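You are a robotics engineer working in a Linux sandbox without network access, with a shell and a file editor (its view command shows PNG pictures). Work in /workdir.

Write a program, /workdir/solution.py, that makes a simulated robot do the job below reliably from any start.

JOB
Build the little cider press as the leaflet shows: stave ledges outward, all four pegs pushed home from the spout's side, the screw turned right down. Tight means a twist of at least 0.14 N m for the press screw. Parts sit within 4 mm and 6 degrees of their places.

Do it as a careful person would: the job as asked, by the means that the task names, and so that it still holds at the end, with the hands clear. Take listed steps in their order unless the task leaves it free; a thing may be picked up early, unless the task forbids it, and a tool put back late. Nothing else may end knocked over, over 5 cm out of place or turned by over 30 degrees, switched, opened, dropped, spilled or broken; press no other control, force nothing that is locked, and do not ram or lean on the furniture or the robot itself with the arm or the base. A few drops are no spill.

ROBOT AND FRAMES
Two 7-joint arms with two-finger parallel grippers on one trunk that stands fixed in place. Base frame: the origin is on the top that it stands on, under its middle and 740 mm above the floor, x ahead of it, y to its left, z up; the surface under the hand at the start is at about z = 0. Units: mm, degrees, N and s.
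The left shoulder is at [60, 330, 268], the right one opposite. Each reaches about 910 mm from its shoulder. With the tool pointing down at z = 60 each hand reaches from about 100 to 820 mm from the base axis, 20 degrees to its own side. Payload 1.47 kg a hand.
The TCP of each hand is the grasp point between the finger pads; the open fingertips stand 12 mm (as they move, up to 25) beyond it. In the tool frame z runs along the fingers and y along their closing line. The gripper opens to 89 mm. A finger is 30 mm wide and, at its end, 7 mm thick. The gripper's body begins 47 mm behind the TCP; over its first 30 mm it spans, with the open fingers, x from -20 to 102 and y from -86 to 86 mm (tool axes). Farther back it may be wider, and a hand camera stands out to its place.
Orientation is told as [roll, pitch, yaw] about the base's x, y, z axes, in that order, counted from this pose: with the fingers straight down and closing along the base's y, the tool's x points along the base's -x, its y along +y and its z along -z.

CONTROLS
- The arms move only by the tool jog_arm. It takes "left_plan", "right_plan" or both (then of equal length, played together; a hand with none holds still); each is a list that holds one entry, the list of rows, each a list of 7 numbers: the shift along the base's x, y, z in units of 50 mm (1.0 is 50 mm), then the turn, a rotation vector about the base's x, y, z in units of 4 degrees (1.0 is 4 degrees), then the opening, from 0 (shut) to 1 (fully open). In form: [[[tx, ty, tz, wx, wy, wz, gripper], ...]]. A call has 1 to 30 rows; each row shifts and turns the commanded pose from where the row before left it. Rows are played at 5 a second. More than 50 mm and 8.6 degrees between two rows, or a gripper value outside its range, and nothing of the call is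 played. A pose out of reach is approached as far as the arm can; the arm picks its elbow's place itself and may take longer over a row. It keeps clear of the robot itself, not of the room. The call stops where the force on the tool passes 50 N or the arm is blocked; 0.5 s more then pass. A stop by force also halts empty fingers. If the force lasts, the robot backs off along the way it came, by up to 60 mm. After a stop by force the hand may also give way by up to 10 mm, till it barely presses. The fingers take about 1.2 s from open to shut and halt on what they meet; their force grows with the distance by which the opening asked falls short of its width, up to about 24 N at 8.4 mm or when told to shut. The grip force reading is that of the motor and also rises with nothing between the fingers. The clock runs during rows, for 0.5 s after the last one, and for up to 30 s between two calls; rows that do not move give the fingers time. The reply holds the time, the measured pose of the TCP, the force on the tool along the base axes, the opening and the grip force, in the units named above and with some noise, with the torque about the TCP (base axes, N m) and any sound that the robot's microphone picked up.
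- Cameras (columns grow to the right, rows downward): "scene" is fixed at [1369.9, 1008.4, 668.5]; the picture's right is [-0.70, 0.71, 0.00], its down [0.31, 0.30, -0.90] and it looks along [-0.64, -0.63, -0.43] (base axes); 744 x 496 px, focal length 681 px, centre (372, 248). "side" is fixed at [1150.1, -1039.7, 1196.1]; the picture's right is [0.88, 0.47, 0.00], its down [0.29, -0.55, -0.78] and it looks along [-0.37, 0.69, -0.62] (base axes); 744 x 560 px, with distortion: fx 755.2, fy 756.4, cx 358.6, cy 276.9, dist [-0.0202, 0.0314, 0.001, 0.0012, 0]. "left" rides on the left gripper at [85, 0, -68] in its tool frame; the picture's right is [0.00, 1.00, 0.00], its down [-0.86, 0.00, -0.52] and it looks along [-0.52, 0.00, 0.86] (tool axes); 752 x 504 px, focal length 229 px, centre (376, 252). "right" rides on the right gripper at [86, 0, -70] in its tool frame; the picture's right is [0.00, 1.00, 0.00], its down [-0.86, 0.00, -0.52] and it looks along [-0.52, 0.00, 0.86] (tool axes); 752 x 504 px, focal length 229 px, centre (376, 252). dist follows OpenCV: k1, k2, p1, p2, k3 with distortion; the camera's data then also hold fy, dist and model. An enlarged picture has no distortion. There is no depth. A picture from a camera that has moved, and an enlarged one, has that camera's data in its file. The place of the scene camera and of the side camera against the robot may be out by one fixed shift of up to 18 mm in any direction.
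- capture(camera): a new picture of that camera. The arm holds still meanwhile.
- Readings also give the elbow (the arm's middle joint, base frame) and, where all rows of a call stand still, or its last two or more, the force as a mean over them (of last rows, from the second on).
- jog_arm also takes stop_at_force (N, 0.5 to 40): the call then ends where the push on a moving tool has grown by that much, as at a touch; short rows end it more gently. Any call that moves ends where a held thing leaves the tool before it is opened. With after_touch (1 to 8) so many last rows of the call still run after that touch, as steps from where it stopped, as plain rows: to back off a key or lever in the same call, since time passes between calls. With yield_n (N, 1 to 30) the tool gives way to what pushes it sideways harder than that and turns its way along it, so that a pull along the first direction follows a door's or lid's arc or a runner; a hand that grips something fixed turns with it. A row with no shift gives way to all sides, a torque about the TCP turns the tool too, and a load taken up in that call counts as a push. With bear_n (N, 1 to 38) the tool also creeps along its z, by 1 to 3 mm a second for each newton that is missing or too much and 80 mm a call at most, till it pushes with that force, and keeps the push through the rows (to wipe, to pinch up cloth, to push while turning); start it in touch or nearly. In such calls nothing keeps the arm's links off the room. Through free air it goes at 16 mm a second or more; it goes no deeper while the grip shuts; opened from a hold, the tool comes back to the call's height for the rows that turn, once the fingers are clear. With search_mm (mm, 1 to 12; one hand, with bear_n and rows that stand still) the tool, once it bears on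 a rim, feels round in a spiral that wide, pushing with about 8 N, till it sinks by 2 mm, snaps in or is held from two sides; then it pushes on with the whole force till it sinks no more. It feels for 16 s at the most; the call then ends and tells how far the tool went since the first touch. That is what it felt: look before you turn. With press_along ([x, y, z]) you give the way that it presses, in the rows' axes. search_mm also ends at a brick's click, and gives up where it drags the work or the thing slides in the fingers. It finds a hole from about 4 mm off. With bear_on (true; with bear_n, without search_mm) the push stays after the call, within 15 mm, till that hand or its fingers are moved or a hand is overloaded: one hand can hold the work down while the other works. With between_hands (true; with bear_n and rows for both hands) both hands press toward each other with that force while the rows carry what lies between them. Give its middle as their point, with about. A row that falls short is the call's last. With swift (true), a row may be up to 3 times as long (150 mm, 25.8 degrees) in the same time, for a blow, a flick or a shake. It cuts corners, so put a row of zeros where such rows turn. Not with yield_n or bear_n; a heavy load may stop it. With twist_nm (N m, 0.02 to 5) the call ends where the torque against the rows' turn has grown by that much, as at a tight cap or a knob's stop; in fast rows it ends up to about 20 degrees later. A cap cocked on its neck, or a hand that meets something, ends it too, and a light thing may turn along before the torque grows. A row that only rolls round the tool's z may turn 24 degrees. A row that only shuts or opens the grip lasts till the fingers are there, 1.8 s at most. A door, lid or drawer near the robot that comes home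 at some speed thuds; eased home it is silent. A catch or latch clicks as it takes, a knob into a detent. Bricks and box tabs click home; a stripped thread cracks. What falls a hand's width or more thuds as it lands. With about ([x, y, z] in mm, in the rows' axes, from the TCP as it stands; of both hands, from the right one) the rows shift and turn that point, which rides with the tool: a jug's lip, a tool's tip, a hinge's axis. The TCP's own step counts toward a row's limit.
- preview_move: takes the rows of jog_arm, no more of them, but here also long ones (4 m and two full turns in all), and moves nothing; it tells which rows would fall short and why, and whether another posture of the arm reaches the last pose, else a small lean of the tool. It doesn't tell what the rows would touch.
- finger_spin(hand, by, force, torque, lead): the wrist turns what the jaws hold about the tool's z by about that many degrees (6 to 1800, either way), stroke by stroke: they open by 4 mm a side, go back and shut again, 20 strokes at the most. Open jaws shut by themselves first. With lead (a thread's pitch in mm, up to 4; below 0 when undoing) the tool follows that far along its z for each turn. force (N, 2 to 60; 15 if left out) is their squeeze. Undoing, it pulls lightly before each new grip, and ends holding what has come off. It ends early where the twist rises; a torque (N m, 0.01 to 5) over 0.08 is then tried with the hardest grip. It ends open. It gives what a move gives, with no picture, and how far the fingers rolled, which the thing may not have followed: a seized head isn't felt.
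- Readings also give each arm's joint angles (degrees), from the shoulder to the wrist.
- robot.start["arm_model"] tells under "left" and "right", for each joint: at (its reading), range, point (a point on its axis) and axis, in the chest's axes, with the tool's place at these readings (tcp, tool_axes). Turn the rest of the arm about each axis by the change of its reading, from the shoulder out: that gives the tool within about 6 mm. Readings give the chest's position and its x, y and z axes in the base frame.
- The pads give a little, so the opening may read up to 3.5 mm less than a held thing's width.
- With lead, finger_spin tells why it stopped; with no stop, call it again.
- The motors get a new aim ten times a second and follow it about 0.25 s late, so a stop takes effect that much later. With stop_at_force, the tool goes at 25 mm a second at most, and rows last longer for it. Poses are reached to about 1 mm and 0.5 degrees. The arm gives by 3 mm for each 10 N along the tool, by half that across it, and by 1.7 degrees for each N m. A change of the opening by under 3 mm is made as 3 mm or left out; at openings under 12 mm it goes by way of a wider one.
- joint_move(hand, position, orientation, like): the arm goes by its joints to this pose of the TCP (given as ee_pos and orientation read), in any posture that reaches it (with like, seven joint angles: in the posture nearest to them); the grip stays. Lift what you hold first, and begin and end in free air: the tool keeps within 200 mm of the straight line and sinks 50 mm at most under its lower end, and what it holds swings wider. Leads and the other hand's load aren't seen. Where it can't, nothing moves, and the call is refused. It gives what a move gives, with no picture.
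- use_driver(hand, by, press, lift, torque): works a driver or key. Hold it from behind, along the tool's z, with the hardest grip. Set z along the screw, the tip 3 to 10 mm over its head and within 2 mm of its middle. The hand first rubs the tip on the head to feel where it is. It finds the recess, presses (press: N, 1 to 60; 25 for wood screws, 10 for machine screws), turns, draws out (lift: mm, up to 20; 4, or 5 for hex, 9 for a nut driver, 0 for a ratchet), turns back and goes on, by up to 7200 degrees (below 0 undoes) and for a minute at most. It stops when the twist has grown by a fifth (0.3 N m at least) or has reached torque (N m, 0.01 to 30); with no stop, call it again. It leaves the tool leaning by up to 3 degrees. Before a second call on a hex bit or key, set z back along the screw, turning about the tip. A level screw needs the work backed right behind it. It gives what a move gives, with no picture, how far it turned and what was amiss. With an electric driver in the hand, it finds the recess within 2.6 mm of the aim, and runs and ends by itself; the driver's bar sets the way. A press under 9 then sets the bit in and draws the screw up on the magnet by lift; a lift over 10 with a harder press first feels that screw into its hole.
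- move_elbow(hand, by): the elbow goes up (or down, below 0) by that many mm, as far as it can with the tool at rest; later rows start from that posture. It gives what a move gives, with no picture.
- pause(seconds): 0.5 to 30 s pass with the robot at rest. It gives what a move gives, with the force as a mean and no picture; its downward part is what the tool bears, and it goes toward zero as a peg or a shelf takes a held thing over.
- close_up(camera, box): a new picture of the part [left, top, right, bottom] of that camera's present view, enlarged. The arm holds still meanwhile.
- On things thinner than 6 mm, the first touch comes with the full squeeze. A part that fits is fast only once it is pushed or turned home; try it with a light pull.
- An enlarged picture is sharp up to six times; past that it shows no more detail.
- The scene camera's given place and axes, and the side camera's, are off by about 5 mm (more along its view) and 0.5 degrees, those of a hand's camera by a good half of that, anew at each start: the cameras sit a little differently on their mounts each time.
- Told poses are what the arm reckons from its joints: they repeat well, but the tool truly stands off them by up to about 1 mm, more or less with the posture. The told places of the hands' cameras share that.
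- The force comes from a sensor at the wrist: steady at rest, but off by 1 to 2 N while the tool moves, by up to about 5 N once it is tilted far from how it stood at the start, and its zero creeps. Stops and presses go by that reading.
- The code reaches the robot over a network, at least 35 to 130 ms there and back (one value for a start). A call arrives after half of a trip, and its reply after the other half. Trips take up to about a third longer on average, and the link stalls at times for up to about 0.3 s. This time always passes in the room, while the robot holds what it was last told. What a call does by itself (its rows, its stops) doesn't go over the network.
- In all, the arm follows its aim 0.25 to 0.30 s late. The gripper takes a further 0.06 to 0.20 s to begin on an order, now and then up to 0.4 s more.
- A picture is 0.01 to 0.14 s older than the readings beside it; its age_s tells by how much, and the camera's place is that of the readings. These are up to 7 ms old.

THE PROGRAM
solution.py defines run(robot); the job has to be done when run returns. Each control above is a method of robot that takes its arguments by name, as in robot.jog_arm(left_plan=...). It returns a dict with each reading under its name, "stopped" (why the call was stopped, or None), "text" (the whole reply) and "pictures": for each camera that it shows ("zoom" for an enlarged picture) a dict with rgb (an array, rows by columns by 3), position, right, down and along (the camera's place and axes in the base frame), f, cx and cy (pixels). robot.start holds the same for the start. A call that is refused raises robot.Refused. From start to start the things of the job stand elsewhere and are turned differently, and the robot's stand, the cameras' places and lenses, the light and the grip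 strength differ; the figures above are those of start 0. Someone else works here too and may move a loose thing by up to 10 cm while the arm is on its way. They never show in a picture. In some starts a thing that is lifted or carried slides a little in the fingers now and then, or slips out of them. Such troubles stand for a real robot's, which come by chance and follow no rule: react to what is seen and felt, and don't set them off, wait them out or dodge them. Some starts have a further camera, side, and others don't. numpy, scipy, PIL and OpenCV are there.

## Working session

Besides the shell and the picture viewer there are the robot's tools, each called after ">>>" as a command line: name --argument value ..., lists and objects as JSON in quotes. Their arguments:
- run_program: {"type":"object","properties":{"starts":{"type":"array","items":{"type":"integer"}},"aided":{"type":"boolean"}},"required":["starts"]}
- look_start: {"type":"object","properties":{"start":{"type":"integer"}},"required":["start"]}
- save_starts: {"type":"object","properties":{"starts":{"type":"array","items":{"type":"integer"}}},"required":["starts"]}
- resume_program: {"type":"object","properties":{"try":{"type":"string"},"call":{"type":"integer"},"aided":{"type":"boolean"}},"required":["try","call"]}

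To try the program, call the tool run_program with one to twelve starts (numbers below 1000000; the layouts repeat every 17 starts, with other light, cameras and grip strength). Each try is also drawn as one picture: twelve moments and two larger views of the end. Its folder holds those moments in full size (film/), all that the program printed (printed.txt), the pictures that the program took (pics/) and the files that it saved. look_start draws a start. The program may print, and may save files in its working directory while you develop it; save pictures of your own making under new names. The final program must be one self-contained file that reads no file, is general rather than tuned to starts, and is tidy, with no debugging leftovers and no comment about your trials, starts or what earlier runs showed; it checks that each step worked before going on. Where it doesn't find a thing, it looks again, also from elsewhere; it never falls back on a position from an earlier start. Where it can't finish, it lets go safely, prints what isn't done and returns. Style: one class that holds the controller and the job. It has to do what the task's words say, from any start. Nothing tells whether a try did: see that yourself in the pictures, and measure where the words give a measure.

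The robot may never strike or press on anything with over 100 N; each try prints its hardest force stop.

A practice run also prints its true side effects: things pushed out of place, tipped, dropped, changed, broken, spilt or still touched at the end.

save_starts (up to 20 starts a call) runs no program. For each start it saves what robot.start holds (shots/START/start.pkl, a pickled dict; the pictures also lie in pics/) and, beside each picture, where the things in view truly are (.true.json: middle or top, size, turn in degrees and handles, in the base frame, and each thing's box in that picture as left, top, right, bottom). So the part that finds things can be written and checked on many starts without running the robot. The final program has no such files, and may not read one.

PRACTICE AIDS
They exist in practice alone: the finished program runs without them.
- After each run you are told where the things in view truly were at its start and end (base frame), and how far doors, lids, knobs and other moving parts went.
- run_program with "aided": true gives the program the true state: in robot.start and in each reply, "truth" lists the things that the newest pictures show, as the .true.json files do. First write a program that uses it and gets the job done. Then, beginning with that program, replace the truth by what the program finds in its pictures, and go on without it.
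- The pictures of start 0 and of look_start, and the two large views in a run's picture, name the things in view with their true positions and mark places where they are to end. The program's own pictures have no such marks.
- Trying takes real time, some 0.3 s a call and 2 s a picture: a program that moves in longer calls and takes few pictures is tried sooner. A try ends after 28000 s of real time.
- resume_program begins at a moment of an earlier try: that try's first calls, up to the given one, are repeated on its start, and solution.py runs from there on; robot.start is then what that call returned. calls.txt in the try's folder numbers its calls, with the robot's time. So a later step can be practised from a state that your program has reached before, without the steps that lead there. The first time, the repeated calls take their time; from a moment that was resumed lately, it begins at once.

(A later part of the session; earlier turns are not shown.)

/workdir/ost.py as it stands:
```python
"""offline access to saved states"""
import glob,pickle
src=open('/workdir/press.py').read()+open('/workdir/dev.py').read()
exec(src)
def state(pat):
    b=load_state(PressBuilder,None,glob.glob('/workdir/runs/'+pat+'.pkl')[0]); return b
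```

```bash
cd /workdir; sed -n 150,285p src/a_geometry.py; cat src/c_finding.py
```

```text
        slope = planes[:, :3] @ eye + planes[:, 3] + 0.3 - near
        crossing = -near / np.where(abs(slope) < 1e-9, 1e-9, slope)
        enters = np.where(slope < 0, crossing, 0).max(1, initial=0)
        result |= enters < np.where(slope >= 0, crossing, 1).min(1, initial=1)
    return result


def visible_edges(shape, eye):
    facing = np.einsum("nd,nkd->nk", unit(eye - shape.points), shape.normals)
    index = np.nonzero(np.where(shape.smooth, facing.prod(1) < 0, facing.max(1) > 0.05))[0]
    return index[~hidden(shape, eye, shape.points[index])]


def mortises(top, hole_height):
    """Outlines of the two mortises and their peg holes, in the bed or the crossbeam."""
    outlines = []
    for x in (-118, 118):
        outlines.append((rectangle(x - 14.4, x + 14.4, -8.4, 8.4, top), Z))
        outlines += [(lathe([(4.6, 24 * side)], 12, 1) + [x, 0, hole_height], side * Y)
                     for side in (-1, 1)]
    return outlines


def bed_shape():
    """Origin under the tray's middle, x along the beam, the spout towards -y."""
    slots = [(carry(turn(36 * k * Z), rectangle(46, 58, -14, 14, 68)), Z) for k in range(10)]
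    rings = [(lathe([ring], 96), Z) for ring in ((88, 72), (85, 72), (70, 68))]
    spout = [(rectangle(x - 1, x + 1, -107, -88, 66), Z) for x in (-11, 11)]
    return make_shape(
        [box(-145, 145, -24, 24, 14, 50), box(48, 84, -85, 85, 0, 14), box(-84, -48, -85, 85, 0, 14)],
        slots + rings + spout + mortises(50, 35),
        [lathe([(87.5, 50), (87.5, 68)]), box(-12, 12, -107, -85, 52, 60)])


def stave_shape():
    """Origin in the middle of the foot, the ledge towards +x."""
    body = [(-4, 0), (4, 0), (5.5, 3), (5.5, 80), (-5.5, 80), (-5.5, 3)]
    head = [(-5.5, 80), (1.6, 80), (1.6, 90), (-1.6, 96), (-5.5, 96)]
    return make_shape([extrude(body, 13.3), extrude(head, 13.3)], step=2.0)


def hoop_shape():
    """Origin in the middle of the lower rim, the lugs along y."""
    piece = np.array([r * level(a) + z * Z for r in (57.3, 59.4) for a in (-7.5, 7.5) for z in (0, 16)])
    rims = [(lathe([ring], 96), normal)
            for ring, normal in (((56.5, 16), Z), ((59.5, 16), Z), ((56.5, 0), -1), ((59.5, 0), 1))]
    return make_shape([box(-4, 4, 59.5, 82, 0, 16), box(-4, 4, -82, -59.5, 0, 16)], rims,
                      [carry(turn(15 * k * Z), piece) for k in range(24)])


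def plate_shape():
    """Origin in the middle of the underside."""
    return make_shape([lathe([(44, 0), (44, 14)], 64), lathe([(15, 14), (15, 103), (14, 104)])])


def upright_shape():
    """Origin in the middle of one end, the holes along y; both ends are alike."""
    holes = [(lathe([(5, 8 * side)], 16, 1) + height * Z, side * Y)
             for side in (-1, 1) for height in (13, 189)]
    tenon = np.r_[rectangle(-12, 12, -6, 6, 0), box(-14, 14, -8, 8, 3.5, 28)]
    return make_shape([box(-17.7, 17.7, -14.7, 14.7, 28, 174), tenon, 202 * Z - tenon], holes, step=2.5)


def beam_shape():
    """Origin in the middle of the underside, x along the beam."""
    return make_shape([box(-145, 145, -24, 24, 0, 30), lathe([(20, 30), (20, 33), (14, 40)])],
                      mortises(30, 15) + [(lathe([(7, 40)], 16), Z)])


def peg_shape():
    """Origin under the head, z towards the tip."""
    return make_shape([lathe([(7, -20), (8, -19), (8, 0)], 24), lathe([(4.3, 0), (4.3, 46), (2.2, 54)], 24)],
                      step=1.5)


def screw_shape():
    """Origin on top of the hub, x along the bar, the tip towards -z."""
    solids = [lathe([(12, -22), (12, -2), (10, 0)]), lathe([(6.5, -57), (6.5, -22)], 24),
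              lathe([(4, -104), (5.7, -102), (5.7, -57)], 24)]
    for side in (-1, 1):
        for profile in ([(5, 12), (5, 37.5)], [(5, 37.5), (7.5, 40), (7.5, 46), (4, 49)]):
            solids.append(lathe([(r, side * x) for r, x in profile], 24, 0) - 11 * Z)
    return make_shape(solids, step=2.0)


def kind(shape, tone, rests, fallen, aside, lean, twins, lookalikes):
    """A kind of part and its colour.

    rests, fallen and aside list turns: how it usually rests, how else it may lie, and how it
    may be put down. lean tells how far it may be off plumb when it stands. twins are the turns
    that leave it the same, lookalikes those that nearly do.
    """
    turns = lambda rotvecs, about=(0, 0, 0): [turn(rotvec, about) for rotvec in rotvecs]
    return SimpleNamespace(shape=shape, tone=tone, rests=turns(rests), fallen=turns(fallen), aside=turns(aside),
                           lean=lean, twins=turns([0 * Z, *twins], shape.middle * Z),
                           lookalikes=turns(lookalikes, shape.middle * Z))


def spins(step, end=360):
    return [angle * Z for angle in range(step, end, step)]


STANDING, ON_FACE, ON_BACK, ON_SIDE = 0 * Z, 90 * Y, -90 * Y, 90 * X
LEANING = [angle * axis for angle in (30, 60) for axis in (X, Y)]
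KINDS = {
    "bed": kind(bed_shape(), "any", [STANDING], [], [], 0.05, [], spins(36)),
    "plate": kind(plate_shape(), "any", [STANDING], [20 * Y, 108 * Y], [STANDING], 1, spins(15), []),
    "beam": kind(beam_shape(), "light", [STANDING], [ON_SIDE, 20 * Y, 20 * X], [STANDING], 4, spins(180), []),
    "upright": kind(upright_shape(), "light", [STANDING, ON_FACE, ON_SIDE, 68 * Y, 68 * X], LEANING,
                    [ON_SIDE, -ON_SIDE, ON_FACE, ON_BACK], 0.2, [180 * X, 180 * Y, 180 * Z], [90 * Z]),
    "stave": kind(stave_shape(), "light", [STANDING], [ON_FACE, ON_BACK, ON_SIDE, *LEANING],
                  [STANDING, ON_FACE, ON_BACK], 0.2, [], [180 * X, 180 * Y, 180 * Z]),
    "hoop": kind(hoop_shape(), "dark", [STANDING], [20 * X, 20 * Y], [STANDING], 1, spins(180),
                 spins(6, 180) + [3 * Z, -3 * Z]),
    "screw": kind(screw_shape(), "dark", [STANDING], [ON_SIDE, 60 * X], [ON_SIDE, -ON_SIDE], 0.5, spins(180), []),
    "peg": kind(peg_shape(), "dark", [ON_FACE], [60 * Y, 120 * Y], [ON_FACE], 1, [], []),
}


def make_part(name, pose, shape=None):
    """A part; in a hand, its pose now and when it was gripped are given in that tool's frame."""
    return SimpleNamespace(name=name, shape=shape or KINDS[name].shape, pose=pose, hand=None,
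                           gripped=None, source=None, seat=None, home=False, misses=[])


def changed(thing, **changes):
    """A copy of a part or a grip with some of its fields changed."""
    return SimpleNamespace(**{**vars(thing), **changes})


def middle(part):
    return carry(part.pose, part.shape.middle)


def cloud(part):
    return carry(part.pose, part.shape.cloud)


# ----------------------------------------------------------------------- finding parts

def level_scan(scan):
    """Shifts a scan made with an uncorrected camera so that the table lies at z = 0."""
    heights = scan.points[..., 2][scan.sure]
    counts, bounds = np.histogram(heights, np.arange(-15, 16))
    table = bounds[ndimage.gaussian_filter1d(counts * 1.0, 1.5).argmax()] + 0.5
    scan.points = scan.points - table * Z
    return -table


def tone_mask(scan, tone):
    """Where the picture has the colour of a dark or a light part, and is no drawing on the leaflet."""
    table = np.median(scan.colours[scan.sure & (abs(scan.points[..., 2]) < 4)], axis=0)
    ratio = np.log((scan.colours + 8) / (table + 8))
    brightness, redness = ratio[..., :2].mean(-1), ratio[..., 0] - ratio[..., 1]
    paper = (ratio[..., 2] > np.maximum(ratio[..., 0] + 0.35, 0.4)) & (scan.points[..., 2] > 18)
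    wanted = cv2.blur(np.float32(paper), (41, 41)) < 0.25
    if tone == "dark":
        return wanted & ((brightness < -0.95) | ((brightness < -0.6) & (redness > -0.05)))
    if tone == "light":
        return wanted & (brightness > -0.8) & (abs(redness) < 0.17)
    return wanted


def edge_maps(scan, bins=8):
    """Per direction, how near each pixel of the scan is to a clear edge that runs that way."""
    image = np.log(np.float32(scan.view.image) + 15)
    dx, dy = cv2.Sobel(image, -1, 1, 0, scale=0.25), cv2.Sobel(image, -1, 0, 1, scale=0.25)
    maps = []
    for angle in np.arange(bins) * np.pi / bins:
        across = np.linalg.norm(dy * np.cos(angle) - dx * np.sin(angle), axis=2)
        along = np.linalg.norm(dx * np.cos(angle) + dy * np.sin(angle), axis=2)
        clear = cv2.GaussianBlur(np.maximum(across - 1.5 * along, 0), (0, 0), 0.8)
        near = cv2.GaussianBlur(cv2.dilate(clear / (clear + 0.12), np.ones((2, 2))), (0, 0), 1.3)
        maps.append(cv2.resize(near, scan.sure.shape[::-1], interpolation=cv2.INTER_AREA))
    return np.float32(maps)


def make_scan(views):
    """A stereo scan with its edge maps, where it shows something new, and how high parts may rest."""
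    scan = stereo(views)
    scan.edges, scan.new, scan.ceiling = edge_maps(scan), np.ones(scan.sure.shape, bool), 75
    for view in views:
        view.image = np.uint8(view.image + 0.5)
    return scan


def likeness(scan, wanted, shape, poses, count):
    """How well many poses of a shape agree with a scan's depths, colours and edges."""
    eye, (height, width) = scan.view.pose[:3, 3], scan.sure.shape
    rotations, places = poses[:, :3, :3], poses[:, :3, 3]
    lens = np.diag([0.5, 0.5, 1]) @ scan.view.lens @ scan.view.pose[:3, :3].T
    to_image = np.float32(lens @ rotations).transpose(0, 2, 1)
    origin = np.float32((places - eye) @ lens.T)[:, None]
    towards_eye = np.float32(unit(np.einsum("nd,ndk->nk", eye - places, rotations) - shape.middle))
    depths = np.float32(np.where(scan.sure, (scan.points - eye) @ lens[2], np.nan))

    def look_up(points):
        seen = np.float32(points) @ to_image + origin
        pixels = seen[..., :2] / seen[..., 2:]
        column, row = np.int32(pixels + 0.25).transpose(2, 0, 1)
        inside = (column > 0) & (column < width) & (row > 0) & (row < height)
        row, column = row * inside, column * inside
        return pixels, (row, column), inside, depths[row, column] - seen[..., 2]

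    rng = np.random.default_rng(1)
    some = rng.permutation(len(shape.skin))[:count]
    _, where, inside, behind = look_up(shape.skin[some])
    facing = np.maximum(towards_eye @ np.float32(shape.skin_normals[some]).T, 0)
    closeness = 1 / (1 + (behind / 7) ** 2)
    agrees = np.nan_to_num(np.where(behind < 0, closeness, 1.6 * closeness - 0.6), nan=0.25)
    agrees = np.where(wanted[where], agrees, np.minimum(agrees, 0) - 0.3 * ~(behind < -8))
    skin = (agrees * facing * inside).sum(1) / facing.sum(1)

    some = np.concatenate([visible_edges(shape, shape.middle + 400 * direction)
                           for direction in towards_eye[rng.choice(len(poses), 5)]])
    some = rng.permutation(np.unique(some))[:count]
    pixels, where, inside, behind = look_up(shape.points[some])
    along = look_up(shape.points[some] + shape.tangents[some])[0] - pixels
    direction = np.int32(np.arctan2(along[..., 1], along[..., 0]) * 8 / np.pi + 16.5) % 8
    facing = np.einsum("nd,mkd->knm", towards_eye, np.float32(shape.normals[some]))
    shown = np.where(shape.smooth[some], abs(facing.mean(0)) < 0.3, facing.max(0) > 0.1)
    found = scan.edges[(direction, *where)] * np.nan_to_num(1 / (1 + (behind / 15) ** 2), nan=0.3)
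    return skin + 2 * (found * shown * inside).sum(1) / (shown.sum(1) + 3)


def distinct(poses, scores, shape, limit, share=1):
    """The best poses; at most share of them, turned differently, lie at one place."""
    order = np.argsort(-scores)
    middles = poses[:, :3, 3] + poses[:, :3, :3] @ shape.middle
    crowd, kept = np.zeros(len(poses)), []
    while len(order) and len(kept) < limit:
        kept.append(order[0])
        near = order[np.linalg.norm(middles[order] - middles[order[0]], axis=1) < 12]
        alike = np.linalg.norm(poses[near, :3, :3] - poses[order[0], :3, :3], axis=(1, 2)) < 0.15
        crowd[near] += 1 + share * alike
        order = order[crowd[order] < share]
    return poses[kept], scores[kept]


def propose(scan, name, wanted, rest, only_new, rng, limit):
    """Likely poses of a part in one way of resting, by a random search that narrows down."""
    shape, lookalikes = KINDS[name].shape, KINDS[name].lookalikes
    anchors = scan.points[wanted & scan.sure & (scan.new | (not only_new)) & (scan.points[..., 2] > 6)]
    if len(anchors) < 20:
        return []
    tops = shape.skin[shape.skin_normals @ rest[2, :3] > 0.45]
    poses = np.tile(rest, (40000, 1, 1))
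    poses[:, :3, :3] = Rotation.from_rotvec(rng.uniform(0, 7, (len(poses), 1)) * Z).as_matrix() @ rest[:3, :3]
    poses[:, :3, 3] = (rng.choice(anchors, len(poses))
                       - np.einsum("nij,nj->ni", poses[:, :3, :3], rng.choice(tops, len(poses))))
    underside = poses[:, 2, 3] + (shape.cloud @ rest[2, :3]).min()
    poses = poses[(underside > -8) & (underside < scan.ceiling)]
    if len(poses) < 20:
        return []
    scores = np.concatenate([likeness(scan, wanted, shape, poses[k:k + 5000], 50) for k in range(0, len(poses), 5000)])
    levers = np.maximum((shape.cloud @ rest[:3, :3].T).std(0), 3)
    tipping = 0.5 if rest[2, 2] < 0.99 else KINDS[name].lean / 8
    sway = np.array([tipping, tipping, 1]) / np.hypot(levers[:2].max(), [levers[2], levers[2], levers[:2].min()])
    swaps = np.array([np.eye(4)] * (2 * len(lookalikes) + 1) + [t for t in lookalikes if t[2, 2] > 0])
    for chains, spread in ((12, 7), (10, 6), (8, 4), (6, 4), (4, 3), (3, 2), (2, 2), (2, 1.2), (1, 0.8)):
        best, _ = distinct(poses, scores, shape, chains * limit, (chains + 1) // 2)
        tries = 240 // chains
        poses = np.repeat(best, tries, axis=0) @ rng.choice(swaps, len(best) * tries)
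        sizes = spread * rng.uniform(0.1, 1.2, (len(poses), 1))
        middles = poses[:, :3, 3] + poses[:, :3, :3] @ shape.middle
        middles += rng.normal(size=middles.shape) * sizes * [1, 1, 0.5]
        turns = Rotation.from_rotvec(rng.normal(size=middles.shape) * sizes * sway).as_matrix()
        poses[:, :3, :3] = turns @ poses[:, :3, :3]
        poses[:, :3, 3] = middles - poses[:, :3, :3] @ shape.middle
        poses[::tries] = best
        scores = likeness(scan, wanted, shape, poses, 400 // min(chains, 3))
        winners = scores.reshape(-1, tries).argmax(1) + np.arange(0, len(scores), tries)
        poses, scores = poses[winners], scores[winners]
    return list(zip(*distinct(poses, scores, shape, limit)))


def unexplained(scan, parts, margin=3.5):
    """Where the scan shows something other than the given parts."""
    result = np.ones(scan.sure.shape, bool)
    for part in parts:
        near = np.linalg.norm(scan.points - middle(part), axis=-1) < part.shape.radius + 2 * margin
        result[near] &= depth_inside(part.shape, carry(inverse(part.pose), scan.points[near])) < -margin
    return result


def overlap(part, other):
    """Whether two parts would pass through each other."""
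    if np.linalg.norm(middle(part) - middle(other)) > part.shape.radius + other.shape.radius:
        return False
    return any((depth_inside(a.shape, carry(inverse(a.pose) @ b.pose, b.shape.skin[::5])) > -0.5).mean() > 0.12
               for a, b in ((part, other), (other, part)))


def slack_of(part, size=1.0):
    """How far a first guess of the part's pose may be out; round parts are not spun."""
    tilt = KINDS[part.name].lean if abs(part.pose[2, 2]) > 0.995 else 4
    return size * np.array([3, 3, 3, tilt, tilt, 0 if part.name in ("peg", "plate") else 6])


def best_of(part, poses, slack, views, others, reaches):
    """Fits the part from each of the poses and keeps the best; returns its support."""
    others = [other for other in others if other is not part]
    rivals = [changed(part, pose=pose) for pose in poses]
    for rival in rivals:
        fit(views, [([rival], slack)], reaches, others)
    best = max(rivals, key=lambda rival: evidence(rival, views, others))
    part.pose = best.pose
    return support(best, views, others)


def best_lookalike(part, views, others, reaches=(1.5, 1, 0.7, 0.5)):
    """Gives the part the best of the poses that look alike, and returns its support.

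    A lying stave must also be plain, unlike the slotted rack that has the same width.
    """
    others = [other for other in others if other is not part]
    poses = [part.pose @ t for t in KINDS[part.name].lookalikes]
    poses = [pose for pose in poses if pose[2, 2] > -0.95 or part.pose[2, 2] < -0.95]
    poses.sort(key=lambda pose: -evidence(make_part(part.name, pose), views, others))
    seen = best_of(part, [part.pose] + poses[:2], slack_of(part, 0.5), views, others, reaches)
    return seen - (mottling(part, views, others) if part.name == "stave" and part.pose[2, 2] < 0.9 else 0)


def measure(part, views, others, rng):
    """Fits a part from near its pose, and from poses around that if the fit is poor; returns its support."""
    reaches, start = (3, 2, 1.5, 1, 0.7, 0.5, 0.4), part.pose
    fit(views, [([part], slack_of(part))], reaches, others)
    seen = best_lookalike(part, views, others, (1, 0.7, 0.5, 0.3))
    if seen > 0.62:
        return seen
    poses = [shift(rng.uniform(-5, 5, 3)) @ turn(rng.uniform(-1200, 1200) / part.shape.radius ** 1.2 * Z, middle(part))
             @ start for _ in range(20)]
    best_of(part, [part.pose, *poses], slack_of(part), views, others, reaches)
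    return best_lookalike(part, views, others, (1, 0.7, 0.5, 0.3))


def measure_slide(part, views, others, tools):
    """Fits a held part that may have slid down, or turned, while the tool had either of two poses."""
    then, now = (tool[2, :3] * [-1, 0, -1] for tool in tools)
    slides = 2.5 * np.unique([np.round(a * then + b * now) for a in range(7) for b in range(7 - a)], axis=0)
    slack, best = np.r_[np.maximum(abs(then), abs(now)) + [0.15, 0.2, 0.15], 0.15, 0.2, 0.15], -1
    for widest, every, enough in ((0, 1, 0.58), (4, 1, 0.52), (24, 2, 0.52), (72, 3, 0)):
        poses = [shift(slide) @ turn(angle * Y, PADS) @ part.gripped
                 for angle in range(-widest, widest + 1, 4) for slide in slides[::every]]
        rival, wider = changed(part), [1 + widest / 4, 1, 1 + widest / 24, 1, 8 if widest else 1, 1]
        seen = best_of(rival, poses, slack * wider, views, others, (3, 2, 1.5, 1, 0.7, 0.5))
        if seen > best + 0.06:
            part.pose, best = rival.pose, seen
        if support(part, views[:1], others) > enough:
            break
    fit(views[:1], [([part], [0.3, 0.5, 0, 0.15, 0.2, 0.15])], (1, 0.7, 0.5, 0.4, 0.3), others)


def covers(part, other):
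    """Whether some of the part lies over the other."""
    upper, lower = (carry(p.pose, p.shape.cloud[::3]) for p in (part, other))
    distances, nearest = cKDTree(lower[:, :2]).query(upper[:, :2], distance_upper_bound=2)
    over = np.isfinite(distances)
    return over.sum() > 8 and np.median(upper[over, 2] - lower[nearest[over], 2]) > 0


def find(scans, name, count, known, rng, doubts=()):
    """Up to count parts of a kind that the scans show besides the known parts.

    Later rounds also try fallen poses and old clutter, and ask for less support. doubts lists
    places where a closer look showed no part; a find there needs more.
    """
    found, checked = [], []
    views = [view for scan in scans for view in scan.views]
    for fallen, only_new, needed in ((False, True, 0.5), (True, True, 0.5), (False, False, 0.46), (True, False, 0.39)):
        candidates, lack = [], count - len(found)
        for scan in scans:
            wanted = tone_mask(scan, KINDS[name].tone) & unexplained(scan, known + found)
            for rest in KINDS[name].rests + fallen * KINDS[name].fallen:
                candidates += propose(scan, name, wanted, rest, only_new, rng, lack + 2)
        for pose, score in sorted(candidates, key=lambda c: -c[1])[:3 * lack + 3]:
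            part = make_part(name, pose)
            if score > 0.7 and not any(overlap(part, other) for other in known + found):
                fit(views, [([part], slack_of(part))], (3, 2, 1.5, 1, 0.7, 0.5), known + found)
                if support(part, views, known + found) > 0.3 and cloud(part)[:, 2].min() > -6:
                    doubt = 0.08 * sum(np.linalg.norm(middle(part) - place) < 25 for place in doubts)
                    checked.append((best_lookalike(part, views, known + found) - doubt, score, part))
        for seen, _, part in sorted(checked, key=lambda c: -c[0] - 0.2 * c[1]):
            if len(found) < count and seen > needed and not any(overlap(part, other) for other in known + found):
                found.append(part)
        if len(found) == count:
            break
    return found
```

```bash
cd /workdir; cat src/d_arm.py
```

```text
# ------------------------------------------------------------------- arms and grippers

DOWN = np.diag([-1.0, 1, -1, 1])
FULL_GAP = 89.0
BODY_BOXES = [[-27, -53, -80, 27, 53, -47], [-40, -55, -230, 40, 55, -80],
              [-60, -17, -125, -30, 17, -79], [35, -17, -135, 111, 17, -65]]
FINGER_BOXES = np.array([[-15, 0, -37, 15, 7.2, -1], [-10, 0, -37, 10, 13.2, -13], [-15, 0, -52, 15, 16, -37],
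                         [-11, 0, -85, 11, 34, -47], [-11, 0, -85, 11, 52, -60]])
# The housing beside the shoulder, as balls: offset along the joint's axis, offset up the arm, radius.
SHOULDER_BALLS = np.array([[50, 0, 60], [55, 45, 64], [48, 90, 74], [25, 135, 74]])
LINK_RADIUS = 55
BODY_RADIUS = 90


def pose_of(reading, hand):
    pose = shift(reading[hand + "_ee_pos"])
    pose[:3, :3] = Rotation.from_euler("xyz", reading[hand + "_orientation"], degrees=True).as_matrix()
    return pose @ DOWN


def pointing_down(position, yaw, pitch=0):
    return shift(position) @ turn(yaw * Z) @ turn(pitch * Y) @ DOWN


def between(start, end, share):
    """The pose that far along the straight way from one pose to another."""
    pose = turn(share * turn_between(start, end), start[:3, 3]) @ start
    return shift(share * (end[:3, 3] - start[:3, 3])) @ pose


def make_arm(start, hand):
    """An arm's joints and state.

    aim and gap are what it was last told, mount is how its camera truly sits, body holds the rest
    of the robot, and shunned lists poses that it failed to get to.
    """
    model, tool = start["arm_model"][hand], pose_of(start, hand)
    chest, home = shift(start["chest position"]), shift(model["tcp"])
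    chest[:3, :3], home[:3, :3] = np.transpose(start["chest axes"]), np.transpose(model["tool_axes"])
    limits = np.transpose(model["range"]) + [[9], [-9]]
    limits[0, 3] = 36
    view = make_view(start["pictures"][hand], hand)
    return SimpleNamespace(hand=hand, zero=np.array(model["at"]), limits=limits, home=chest @ home,
                           points=carry(chest, model["point"]), axes=unit(model["axis"] @ chest[:3, :3].T),
                           aim=tool, gap=FULL_GAP, parked=False, mount=np.eye(4), body=None, shunned=[],
                           camera=inverse(tool) @ view.told, lens=view.lens, size=np.array(view.image.shape[1::-1]))


def joints_at(arm, angles):
    """The tool's pose, and a point on each joint's axis and that axis, at these angles."""
    pose, points, axes = np.eye(4), [], []
    for point, axis, change in zip(arm.points, arm.axes, angles - arm.zero):
        points.append(pose[:3, :3] @ point + pose[:3, 3])
        axes.append(pose[:3, :3] @ axis)
        pose = pose @ turn(change * axis, point)
    return pose @ arm.home, np.array(points), np.array(axes)


def solve_joints(arm, pose, angles):
    """Joint angles near the given ones that reach the pose with the elbow up, or None."""
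    for round_ in range(50):
        tool, points, axes = joints_at(arm, angles)
        error = np.r_[(pose[:3, 3] - tool[:3, 3]) / 300, cv2.Rodrigues(pose[:3, :3] @ tool[:3, :3].T)[0].ravel()]
        if round_ > 8 and np.linalg.norm(error) < 2e-3:
            return angles
        jacobian = np.c_[np.cross(axes, tool[:3, 3] - points) / 300, axes].T
        undo = jacobian.T @ np.linalg.inv(jacobian @ jacobian.T + 1e-4 * np.eye(6))
        comfort = (angles.clip(*(arm.limits + [[15], [-15]])) - angles) * 0.5 - angles * [0, 0, 0.3, 0, 0.05, 0, 0]
        step = np.degrees(undo @ error) + (np.eye(7) - undo @ jacobian) @ comfort * (round_ < 20)
        angles = np.clip(angles + step * min(1, 25 / (abs(step).max() + 1e-9)), *arm.limits)
    return None


def postures(arm, poses):
    """Joint angles for each of the poses, such that straight moves join them, or None."""
    wrists = np.array([carry(pose, -247 * Z) for pose in poses]) - arm.points[0]
    if np.linalg.norm(wrists, axis=1).max() > 725:
        return None
    azimuth, sense = heading(wrists[0]), np.sign(arm.axes[0, 2])
    roll = heading(poses[0][:3, 0] - poses[0][:3, 2] * poses[0][2, 0]) - azimuth
    for extra in (0, -120, 120):
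        angles = np.array([sense * azimuth, 10, 0, 90, 0, 80, (extra - sense * roll + 180) % 360 - 180])
        found = []
        for pose in poses:
            angles = solve_joints(arm, pose, angles)
            if angles is None or abs(angles[2]) > 60 or (found and abs(angles - found[-1]).max() > 70):
                break
            found.append(angles)
        else:
            return found
    return None


def roll_left(arm, pose):
    """How far the wrist can roll on clockwise from the pose, seen from behind the tool."""
    angles, sense = postures(arm, [pose]), np.sign(arm.axes[6] @ arm.home[:3, 2])
    return max(sense * (arm.limits[:, 6] - angles[0][6])) if angles else 0


def fingertip(gap):
    """How far the fingertips stand beyond the TCP."""
    return np.sqrt(55 ** 2 - (gap / 2 - 9) ** 2) - 29.9


def gripper_boxes(gap):
    """Rows of (lower corner, upper corner) in the tool frame, for the side where y is positive."""
    return np.r_[FINGER_BOXES + np.tile([0, gap / 2, fingertip(gap)], 2), BODY_BOXES]


def gripper_part(hand, gap):
    """The gripper without its camera, as a part that can hide others."""
    planes = [np.r_[np.c_[np.eye(3), -corners[3:]], np.c_[-np.eye(3), corners[:3]]] * [1, side, 1, 1]
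              for corners in gripper_boxes(gap)[:-2] for side in (1, -1)]
    shape = SimpleNamespace(planes=planes, middle=0 * Z, radius=np.inf)
    return changed(make_part("gripper", np.eye(4), shape), hand=hand)


def fingers_part(hand, gap):
    """The ends of the fingers, as a part whose edges can be fitted."""
    solids = [box(*corners[[0, 3, 1, 4, 2, 5]]) * [1, side, 1]
              for corners in gripper_boxes(gap)[:2] for side in (1, -1)]
    return changed(make_part("fingers", np.eye(4), make_shape(solids)), hand=hand)


def lowest_point(tool, gap):
    """The height of the gripper's lowest corner."""
    boxes, up = gripper_boxes(gap), tool[2, :3] * [1, -np.sign(tool[2, 1]), 1]
    return tool[2, 3] + np.minimum(boxes[:, :3] * up, boxes[:, 3:] * up).sum(1).min()


def gripper_clearance(tool, gap, points, rank=0, enough=40.0):
    """The distance from the gripper to the nearest point, or to the nearest but rank."""
    own = (points - tool[:3, 3]) @ tool[:3, :3]
    own[:, 1] = abs(own[:, 1])
    own = own[(abs(own - [25, 0, -102]) < np.array([86, 97, 128]) + enough).all(1)]
    if len(own) <= rank:
        return enough
    boxes = gripper_boxes(gap)[:, None]
    beyond = np.maximum(boxes[..., :3] - own, own - boxes[..., 3:])
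    distances = (np.linalg.norm(beyond.clip(0), axis=2) + beyond.max(2).clip(None, 0)).min(0)
    return min(np.partition(distances, rank)[rank], enough)


def skeleton(arm, angles):
    """Points along the arm: six each in the upper arm, forearm, wrist, hand and gripper."""
    tool, points, _ = joints_at(arm, angles)
    corners = np.r_[points[2:5], carry(tool, np.outer([-247, -190, -30], Z))]
    return np.linspace(corners[:-1], corners[1:], 6, axis=1).reshape(-1, 3)


def body_around(arm, other, park):
    """A tree of points in the middle of the arms' stands, of the mast and of the parked other arm."""
    stands = [np.linspace(a.points[1] * [1, 1, 0], a.points[1], 10) for a in (arm, other)]
    mast = np.linspace([-70, 0, 0], [-70, 0, 700], 24)
    return cKDTree(np.concatenate([*stands, mast, skeleton(other, postures(other, [park])[0])]))


def link_clearance(arm, angles, tree):
    """The distance from the arm's links to the table, the points in the tree and the robot's body."""
    _, joints, axes = joints_at(arm, angles)
    balls = joints[1] + np.sign(arm.axes[0, 2]) * SHOULDER_BALLS[:, :2] @ axes[1:3]
    if (tree.query(balls, distance_upper_bound=80)[0] < SHOULDER_BALLS[:, 2]).any():
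        return -LINK_RADIUS
    points = skeleton(arm, angles)
    return min(tree.query(points[:-6], distance_upper_bound=120)[0].min(), points[:-6, 2].min(),
               arm.body.query(points[6:])[0].min() - BODY_RADIUS) - LINK_RADIUS


def rows_through(start, poses, gap, step, sweep=8.0):
    """Rows for jog_arm that lead through the poses, at most step mm and sweep degrees each."""
    rows = []
    for end in poses:
        way, angle = end[:3, 3] - start[:3, 3], turn_between(start, end)
        count = int(np.ceil(max(np.linalg.norm(way) / step, np.linalg.norm(angle) / sweep, 0.5)))
        rows += [np.r_[way / 50 / count, angle / 4 / count, gap / FULL_GAP].tolist()] * count
        start = end
    return rows


# ------------------------------------------------------------ the hand cameras' mounts

def move_camera(arm, motion):
    """Corrects the mount by a motion in the tool frame."""
    arm.mount = inverse(arm.camera) @ motion @ arm.camera @ arm.mount


def mount_on_fingers(arm, fingers, views):
    """Shifts the camera so that the fingers show where they are."""
    for farther in (0, -5, 5):
        poses = [shift([k - farther, y, k + farther]) for k in range(-9, 10, 3) for y in range(-14, 15, 2)]
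        if best_of(fingers, poses, [4, 4, 4, 0, 0, 0], views[::2], [], (3, 2, 1.5, 1, 0.7, 0.5)) > 0.62:
            return move_camera(arm, inverse(fingers.pose))


def mount_on_bed(arm, bed, views):
    """Fits the mount and the bed's place together; returns the bed's support."""
    trials = []
    for offset in (0 * Z, 5 * Z, -5 * Z, 4 * X, -4 * X, 4 * Y, -4 * Y):
        trial = changed(bed)
        remount(views, arm.mount @ shift(offset))
        fit(views, [([trial], [5, 5, 0, 0, 0, 3])], (4, 3, 3, 2, 1.5, 1, 0.7, 0.5, 0.4, 0.3),
            cameras=[(views, [3, 3, 3, 0.4, 0.4, 0.4])])
        trials.append((support(trial, views), trial.pose, inverse(views[0].told) @ views[0].pose))
        if trials[-1][0] > 0.68:
            break
    seen, bed.pose, arm.mount = max(trials, key=lambda trial: trial[0])
    return seen


def centre_on_fingers(arm, fingers, views, bed_distance=230):
    """Swings the camera about where it saw the bed, until the fingers show to either side of the tool's axis."""
    remount(views, arm.mount)
    if best_of(fingers, [shift(y * Y) for y in range(-3, 4)], [1, 2, 1, 0, 0, 0], views, [],
               (1.5, 1, 0.7, 0.5, 0.4, 0.3)) > 0.6:
        move_camera(arm, turn(-np.degrees(fingers.pose[1, 3] / (bed_distance - PADS[2])) * X, bed_distance * Z))


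# ------------------------------------------------------------------------------- grips

def grips_at(point, closing, width, tilts, depths, cost=0.0):
    """Grips on a point of a part, from above its top and tilted about the closing line.

    tilts maps angles to their costs; a depth is how far the fingertips pass the point, and the
    first is the best. A grip's pose is the tool's, in the part's frame; it may fall short by spare.
    """
    grips = []
    for side, (tilt, tilt_cost), depth in itertools.product((1, -1), tilts.items(), depths):
        for towards in {tilt, -tilt}:
            z = turn(towards * closing)[:3, :3] @ -Z
            pose = shift(point + (depth - fingertip(width)) * z)
            pose[:3, :3] = np.transpose([np.cross(side * closing, z), side * closing, z])
            grips.append(SimpleNamespace(pose=pose, width=width, spare=depth - min(depths),
                                         cost=cost + tilt_cost + 0.4 * abs(depth - depths[0])))
    return grips


def round_grips(point, width, tilts, depths, cost=0.0):
    return [grip for angle in range(0, 180, 15)
            for grip in grips_at(point, level(angle), width, tilts, depths, cost)]


LAST_RESORT = 16
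ANY_TILT = {45: 9, 60: 9, 75: 9, 90: 9, 110: 10, 135: 11, 180: 11}
GRIPS = {
    "stave": grips_at(76 * Z, X, 11, {0: 0}, [10, 2])
    + grips_at(62 * Z, X, 11, {45: 6, 60: 6, 75: 6, 90: 7}, [10, 6, 2])
    + grips_at(62 * Z, Y, 27, {60: 7, 75: 6, 90: 7}, [4, 2, 0, -2, -4])
    + [grip for z in (15, 45, 80) for closing, width, depths in ((X, 11, [10, 4]), (Y, 27, [4, 0]))
       for grip in grips_at(z * Z, closing, width, ANY_TILT, depths)],
    "hoop": [grip for y in (-77, 77) for grip in grips_at(y * Y + 8 * Z, X, 8, {0: 0, 20: 3}, [6, 3, 0])]
    + [grip for a in range(0, 360, 30) for grip in grips_at(58 * level(a) + 8 * Z, level(a), 4, {0: 9}, [6, 2])],
    "plate": round_grips(88 * Z, 30, {0: 0, 30: 4}, [14])
    + round_grips(80 * Z, 30, {45: 6, 60: 7, 90: 8}, [12, 6]),
    "upright": [grip for closing, width in ((Y, 30), (X, 36)) for grip in
                grips_at(162 * Z, closing, width, {0: 0}, [6], 0.2 * (width - 30))
                + grips_at(150 * Z, closing, width, {30: 4, 45: 4.5, 60: 5}, [8, 4, 0])
                + grips_at(120 * Z, closing, width, {60: 6, 75: 6, 90: 6}, [12, 8, 4], 1)
                + grips_at(101 * Z, closing, width, {50: 8, 75: 6, 90: 5}, [12, 8, 4])],
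    "beam": [grip for x in (0, -12, 12) for grip in
             grips_at(x * X + 15 * Z, Y, 48, {0: 0, 20: 3}, [9, 4], 0.3 * abs(x))],
    "screw": [grip for angle in (75, 105) for grip in grips_at(-11 * Z, level(angle), 24, {0: 0}, [9, 5])]
    + grips_at(-11 * Z, Y, 24, {0: 3, 45: 6, 60: 7}, [9, 5])
    + grips_at(-40 * Z, X, 13, {75: 8, 90: 8}, [7, 5, 3]),
    "peg": grips_at(-15.5 * Z, Y, 16, {90: 0, 100: 0.5, 105: 0.7, 110: 1, 120: 3}, [6, 4, 2.5])
    + grips_at(-10 * Z, Y, 16, {90: LAST_RESORT, 100: LAST_RESORT}, [0, -1.5])
    + grips_at(-10 * Z, Y, 16, {0: 8, 45: 8}, [8, 4]) + grips_at(20 * Z, Y, 8.6, ANY_TILT, [5, 3]),
}
GRIPS["upright"] += [changed(grip, pose=turn(180 * X, 101 * Z) @ grip.pose) for grip in GRIPS["upright"]]
```

```bash
cd /workdir; grep -n '^#' runs/037_start152/log.txt | tail -42 | cut -c1-220
```

```text
522:#state 507 ['peg']
531:#  fit sits peg [ 0.68 -0.01 -0.1  -0.16 -0.11 -0.  ] s0.57/0.44
532:#  sits True short 0.1
533:#state 517 ['peg']
534:# 517 aside peg
535:# inspect peg ([599.1, 478.6, 21.1], [3.2, 89.2, -180.0]) left grip ([-19.1, -0.0, -15.5], [0.0, 90.0, 0.0]) 16
540:#  fit inspect peg [-2.01  0.63  0.26  3.32 -0.77 -0.02] s0.67/0.65
546:# put peg left cost 5.5 ([472.0, 58.0, 8.0], [135.0, 90.0, 0.0])
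550:#  fit held peg [-0.07  0.2   1.47 -0.01 -0.11 -0.11] s0.73 1s
554:#  enter True [ 0.61 -0.33  0.15 -0.01  0.19 -0.09]
557:#  fit sits peg [ 0.18 -0.01  0.5   0.23  0.88 -0.  ] s0.54
558:#  sits True short [ 0.79 -0.34  0.64  0.22  1.08 -0.09]
559:#state 539 ['peg']
560:# 539 aside peg
561:# inspect peg ([598.0, 436.5, 23.0], [-179.9, 89.7, -0.0]) left grip ([-19.1, -0.0, -15.5], [0.0, 90.0, 0.0]) 16
566:#  fit inspect peg [ 0.05  0.47 -0.76  0.21  0.4  -0.  ] s0.66/0.67
572:# put peg left cost 6.0 ([563.0, 40.0, 8.0], [0.0, 90.0, 0.0])
576:#  fit held peg [-0.06  0.02  1.38 -0.   -0.16 -0.02] s0.71 1s
580:#  enter True [ 0.6  -0.21  0.48 -0.02 -0.06 -0.1 ]
583:#  fit sits peg [ 0.55  0.03  0.67 -0.11 -0.15  0.  ] s0.60
584:#  sits True short [ 1.15 -0.19  1.15 -0.13 -0.21 -0.1 ]
585:#state 561 ['peg']
586:# 561 aside peg
587:# inspect peg ([564.1, 39.8, 6.8], [0.1, 89.8, 0.0]) left grip ([-21.1, -0.0, -15.5], [180.0, -90.0, 0.0]) 16
591:#  fit inspect peg [-1.69  0.39 -2.18 -0.01  4.42  0.  ] s0.67/0.66
597:# put peg left cost 0.9 ([563.0, 70.0, 8.0], [0.0, 90.0, 0.0])
601:#  fit held peg [-0.08  0.03  1.92 -0.    0.    0.03] s0.64 1s
605:#  enter True [ 1.97  0.22  0.77  0.03 -0.   -0.1 ]
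608:#  fit sits peg [-1.87  0.42  0.96 -0.66  0.31 -0.  ] s0.71
609:#  sits True short [ 0.1   0.65  1.73 -0.63  0.31 -0.11]
610:#state 582 ['peg']
611:# 582 aside peg
612:# inspect peg ([663.2, 351.4, 9.3], [-7.4, 86.1, 180.0]) left grip ([-18.8, -0.0, -18.8], [0.0, 80.0, 0.0]) 16
617:#  fit inspect peg [ 1.09  0.01 -0.14 -0.05  0.68  0.  ] s0.67/0.67
623:# put peg left cost 5.7 ([598.0, 118.0, 8.0], [45.0, 90.0, 0.0])
624:#  no swing left ([680.5, 349.2, 73.4], [-7.3, 5.4, 180.0]) ([584.4, 104.4, 66.6], [-135.0, 10.0, -180.0])
628:#  no swing left ([453.5, 259.1, 477.9], [-10.2, 0.0, 180.0]) ([584.4, 104.4, 66.6], [-135.0, 10.0, -180.0])
629:# EXC there is no free way for the left arm
630:#state 596 ['peg']
631:# 596 aside peg
632:# EXC 'types.SimpleNamespace' object has no attribute 'cost'
633:#state 596 end
```

```bash
cd /workdir; cat tmp/t17.py; cat tools.py | head -60; sed -n 100,251p src/b_vision.py
```

```text
from ost import *
def why(b,arm,poses):
    tree,now=b.obstacles()[1],np.array(b.reading[arm.hand+'_joint angles']); print('now',now, 'room now',b.room(arm,arm.aim,tree),'room end',b.room(arm,poses[0],tree))
    for height in (0,*range(120,481,60)):
        up,over=(b.within_reach(arm,pose,height) for pose in (arm.aim,poses[0]))
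        first,last=solve_joints(arm,up,now),postures(arm,[over,*poses])
        if last is None: print(height,'nopost',postures(arm,[over]) is None,postures(arm,poses) is None); continue
        angles=np.linspace(now if first is None else first,last[0],25)
        r=[b.room(arm,joints_at(arm,a)[0],tree) for a in angles]; l=[link_clearance(arm,a,tree)+10 for a in angles]
        print(height,first is None,np.round(last[0]),'room',round(min(r)),np.argmin(r),'link',round(min(l)),np.argmin(l),[np.round([b.room(arm,between(e,t,s),tree) for s in np.linspace(0,1,8)]) for e,t in((poses[0],over),)])
def P(p,e): 
    T=shift(p); T[:3,:3]=Rotation.from_euler('ZYX',e,degrees=True).as_matrix(); return T
if __name__=='__main__':
  b=state('037_start152/state596'); T=P([584.4,104.4,66.6],[-135.0,10.0,-180.0]); print(eul(T)); why(b,b.arms['left'],[T,T,shift(-40*Z)@T])
  b=state('037_start141/state271'); T=P([427.7,240.4,251.0],[30.4,0.0,180.0]); why(b,b.arms['right'],[T,T,shift(-106*Z)@T])
import numpy as np, cv2, pickle, json, glob, os
from PIL import Image
def montage(ims, cols, out, scale=1.0):
    ims=[cv2.resize(i,None,fx=scale,fy=scale,interpolation=cv2.INTER_AREA if scale<1 else cv2.INTER_CUBIC) if scale!=1 else i for i in ims]
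    h=max(i.shape[0] for i in ims); w=max(i.shape[1] for i in ims)
    rows=(len(ims)+cols-1)//cols
    M=np.zeros((rows*h,cols*w,3),np.uint8)
    for k,i in enumerate(ims):
        r,c=divmod(k,cols); M[r*h:r*h+i.shape[0],c*w:c*w+i.shape[1]]=i
    Image.fromarray(M).save(out)
def start(n): return pickle.load(open(f'/workdir/shots/{n}/start.pkl','rb'))
def survey(n):
    L=pickle.load(open(glob.glob(f'/workdir/runs/01[01]_start{34+n}/log.pkl')[0],'rb'))
    for l in L: l['rgb']=cv2.imdecode(l['rgb'],1)
    return L
def truth(n):
    T={}
    for f in glob.glob(f'/workdir/shots/{n%17}/pics/*.true.json'):
        for t in json.load(open(f))['things']: T[(t['name'],tuple(t['centre']))]=t
    return list(T.values())
def overlay(view,parts,others=(),gamma=.75,colors=None):
    import press as p
    im=(255*(np.clip(view.image,0,255)/255.)**gamma).astype(np.uint8).copy()
    for k,part in enumerate(parts):
        P=p.edges_in(view,part,list(parts)+list(others))[1]
        for u in p.project(view,P)[0]: cv2.circle(im,tuple(int(round(x*16)) for x in u),11,(0,255,255) if colors is None else colors[k],-1,cv2.LINE_AA,4)
    return im
def heat(z): return np.ascontiguousarray(cv2.applyColorMap(np.clip((z+15)*255/140,0,255).astype(np.uint8),cv2.COLORMAP_TURBO)[...,::-1])
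def loadfit(path):
    import press as p
    from types import SimpleNamespace as NS
    V,(P,O)=pickle.load(open(glob.glob('/workdir/runs/'+path)[0],'rb'))
    views=[NS(**{**v,'image':cv2.GaussianBlur(cv2.imdecode(v['image'],1).astype(np.float32),(0,0),.7)}) for v in V]
    def mk(name,pose,hand):
        if name in('finger','gripper'): return p.gripper_part(hand,pose if name=='gripper' else 2*abs(pose[1,3]))
        q=p.make_part(name,pose); q.hand=hand; return q
    parts=[mk(n,b,h) for n,a,h,b in P]
    for q,x in zip(parts,P): q.before=x[1]
    others=[mk(*o) for o in O if not any(o[0]==q.name and np.allclose(o[1],q.pose) for q in parts)]
    return views,parts,others
    slope = np.linalg.norm(change, axis=2)
    contrast = np.linalg.norm(change / (profile[:, 4:] + profile[:, :-4] + 30), axis=2)
    peak = np.zeros(slope.shape, bool)
    peak[:, 1:-1] = (slope[:, 1:-1] >= slope[:, :-2]) & (slope[:, 1:-1] > slope[:, 2:])
    merit = (peak * (contrast > 0.012) * contrast / (contrast + 0.05)
             * np.exp(-0.5 * (offsets / reach[:, None]) ** 2))
    rows, best = np.arange(len(points)), merit.argmax(1).clip(1, len(offsets) - 2)
    before, at, after = (slope[rows, best + k] for k in (-1, 0, 1))
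    refinement = 0.25 * (before - after) / np.minimum(before - 2 * at + after, -1e-9)
    return across, offsets[best] + refinement.clip(-0.5, 0.5), merit[rows, best]


def edge_residuals(view, part, index, reach):
    """Per sample: base position, the direction (per mm) it is measured in, error (mm), weight."""
    pose = pose_in(view, part)
    points = carry(pose, part.shape.points[index])
    pixels, depths = project(view, points)
    scale = view.lens[0, 0] / depths
    across, offsets, weights = match_edges(view, points, part.shape.tangents[index] @ pose[:3, :3].T,
                                           np.maximum(reach * scale, 0.8))
    gradients = np.stack([((project(view, points + 0.01 * axis)[0] - pixels) * across).sum(1)
                          for axis in np.eye(3)], 1) / (0.01 * scale[:, None])
    return points, gradients, offsets / scale, weights


def edge_matches(part, views, others):
    """For each edge sample that the views should show, how well they do, from 0 to 1."""
    shown = [(view, edges_in(view, part, others)[0]) for view in views]
    return np.concatenate([[]] + [edge_residuals(view, part, index, 0.6)[3] for view, index in shown if len(index)])


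def support(part, views, others=()):
    """How well, on average, the pictures show the part's edges where its pose puts them."""
    matches = edge_matches(part, views, others)
    return matches.sum() / (len(matches) + 20)


def evidence(part, views, others=()):
    """How many more of the part's edges show than would by chance; compares rival poses."""
    return (edge_matches(part, views, others) - 0.3).sum()


def pivot(part):
    """The frame that a part's errors are told in: its middle, or the pads that hold it."""
    return shift(PADS) if part.hand else part.pose @ shift(part.shape.middle)


def fit(views, groups, reaches, others=(), cameras=()):
    """Moves parts, and corrects cameras, until model edges lie on the pictures' edges.

    groups lists (parts, slack) and cameras lists (views, slack); the members of one entry share
    one correction. A slack gives the expected error in own axes: three shifts, three turns.
    """
    slack = np.maximum(np.array([s for _, s in [*groups, *cameras]], float).ravel(), 1e-4)
    moved = np.zeros(len(slack))
    members = [(g, part) for g, (parts, _) in enumerate(groups) for part in parts]
    blockers = [part for _, part in members] + list(others)
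    shown = {}
    for round_, reach in enumerate(reaches):
        jacobians, errors, weights = [], [], []
        pivots = [pivot(parts[0]) for parts, _ in groups]
        for k, (view, (g, part)) in enumerate(itertools.product(views, members)):
            if round_ % 3 == 0:
                shown[k] = edges_in(view, part, blockers)[0]
            if not len(shown[k]):
                continue
            points, gradients, error, weight = edge_residuals(view, part, shown[k], reach)
            jacobian = np.zeros((len(points), len(slack)))
            frames = [(g, view.tools[part.hand] @ pivots[g] if part.hand else pivots[g], 1)]
            frames += [(len(groups) + c, view.pose, -1) for c, (shared, _) in enumerate(cameras)
                       if any(view is member for member in shared)]
            for column, frame, sign in frames:
                turning = np.radians(np.cross(points - frame[:3, 3], gradients))
                jacobian[:, 6 * column:6 * column + 6] = sign * np.c_[gradients @ frame[:3, :3],
                                                                      turning @ frame[:3, :3]]
            jacobians.append(jacobian)
            errors.append(error)
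            weights.append(weight)
        if not jacobians:
            return
        jacobian, error, weight = (np.concatenate(x) for x in (jacobians, errors, weights))
        step = np.zeros(len(slack))
        for _ in range(5):
            robust = weight / (0.3 + reach) ** 2 / (1 + ((error - jacobian @ step) / (0.6 * reach)) ** 2)
            step = np.linalg.solve(jacobian.T @ (jacobian * robust[:, None]) + np.diag(slack ** -2),
                                   jacobian.T @ (robust * error) - moved / slack ** 2)
        moved += step
        motions = [shift(own[:3]) @ turn(own[3:]) for own in step.reshape(-1, 6)]
        for g, part in members:
            part.pose = pivots[g] @ motions[g] @ inverse(pivots[g]) @ part.pose
        for (shared, _), motion in zip(cameras, motions[len(groups):]):
            for view in shared:
                view.pose = view.pose @ motion


# ------------------------------------------------------------------------------ stereo

def smooth_costs(costs, step_cost=0.12, jump_cost=1.6):
    """Semi-global matching along rows and columns."""
    total = np.zeros_like(costs)
    for axis in (0, 1):
        lines, sums = np.moveaxis(costs, axis, 0), np.moveaxis(total, axis, 0)
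        for order in (range(len(lines)), reversed(range(len(lines)))):
            path = np.zeros_like(lines[0])
            for k in order:
                best = np.minimum(path, jump_cost)
                np.minimum(best[:, 1:], path[:, :-1] + step_cost, out=best[:, 1:])
                np.minimum(best[:, :-1], path[:, 1:] + step_cost, out=best[:, :-1])
                path = best + lines[k]
                sums[k] += path
                path -= path.min(1, keepdims=True)
    return total


def stereo(views, top=285.0, levels=120):
    """Points seen in the first view, by sweeping level planes through all the views.

    Each point comes with its colour and with whether it is sure and lies on an edge.
    """
    first = views[0]
    eye, size = first.pose[:3, 3], first.image.shape[1::-1]
    greys = [np.log(view.image @ np.float32([0.35, 0.45, 0.2]) + 12) for view in views]
    details = [cv2.GaussianBlur(g, (0, 0), 0.6) - cv2.GaussianBlur(g, (0, 0), 2.2) for g in greys]
    halve = lambda image: cv2.resize(image, (size[0] // 2, size[1] // 2), interpolation=cv2.INTER_AREA)
    pool = lambda image: cv2.blur(halve(image), (3, 3))
    back = first.pose[:3, :3] @ np.linalg.inv(first.lens)
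    nearness = np.linspace(1 / (eye[2] + 15), 1 / (eye[2] - top), levels)
    energy = pool(details[0] ** 2)
    costs = np.zeros((*energy.shape, levels + 1), np.float32)
    for k, plane in enumerate([1 / (eye[2] + 740), *nearness]):
        mismatch = []
        for view, detail in zip(views[1:], details[1:]):
            warp = (view.lens @ view.pose[:3, :3].T
                    @ (np.eye(3) - np.outer(eye - view.pose[:3, 3], plane * Z)) @ back)
            seen = cv2.warpPerspective(detail, warp, size, flags=cv2.INTER_LINEAR | cv2.WARP_INVERSE_MAP)
            mismatch.append(1 - (2 * pool(seen * details[0]) + 4e-5) / (energy + pool(seen ** 2) + 1e-4))
        costs[..., k] = (0.3 * (np.minimum(mismatch[0], mismatch[2]) + np.minimum(mismatch[1], mismatch[3]))
                         + 0.1 * sum(mismatch))
    best = smooth_costs(costs).argmin(-1)
    within, best = (best > 1) & (best < levels), best.clip(2, levels - 1)
    before, at, after = (np.take_along_axis(costs, best[..., None] + k, -1)[..., 0] for k in (-1, 0, 1))
    exact = best - 1 + np.clip(0.5 * (before - after) / np.maximum(before - 2 * at + after, 1e-6), -0.7, 0.7)
    drop = 1 / (nearness[0] + exact * (nearness[1] - nearness[0]))
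    rows, columns = np.indices(best.shape)
    rays = np.stack([2 * columns + 0.5, 2 * rows + 0.5, np.ones(best.shape)], -1) @ back.T
    points = eye - rays * (drop / rays[..., 2])[..., None]
    sure = within & (cv2.blur(at, (3, 3)) < 0.5)
    cv2.filterSpeckles(patches := np.where(sure, best, 0).astype(np.int16), 0, 40, 2)
    tones = np.uint8(np.clip(45 * np.log(cv2.GaussianBlur(first.image, (0, 0), 0.8) + 12.0), 0, 255))
    edge = halve(cv2.Canny(tones, 7, 14, L2gradient=True)) > 0
    return SimpleNamespace(view=first, views=views, points=points, sure=patches > 0, edge=edge,
                           colours=halve(np.float32(first.image)))
```

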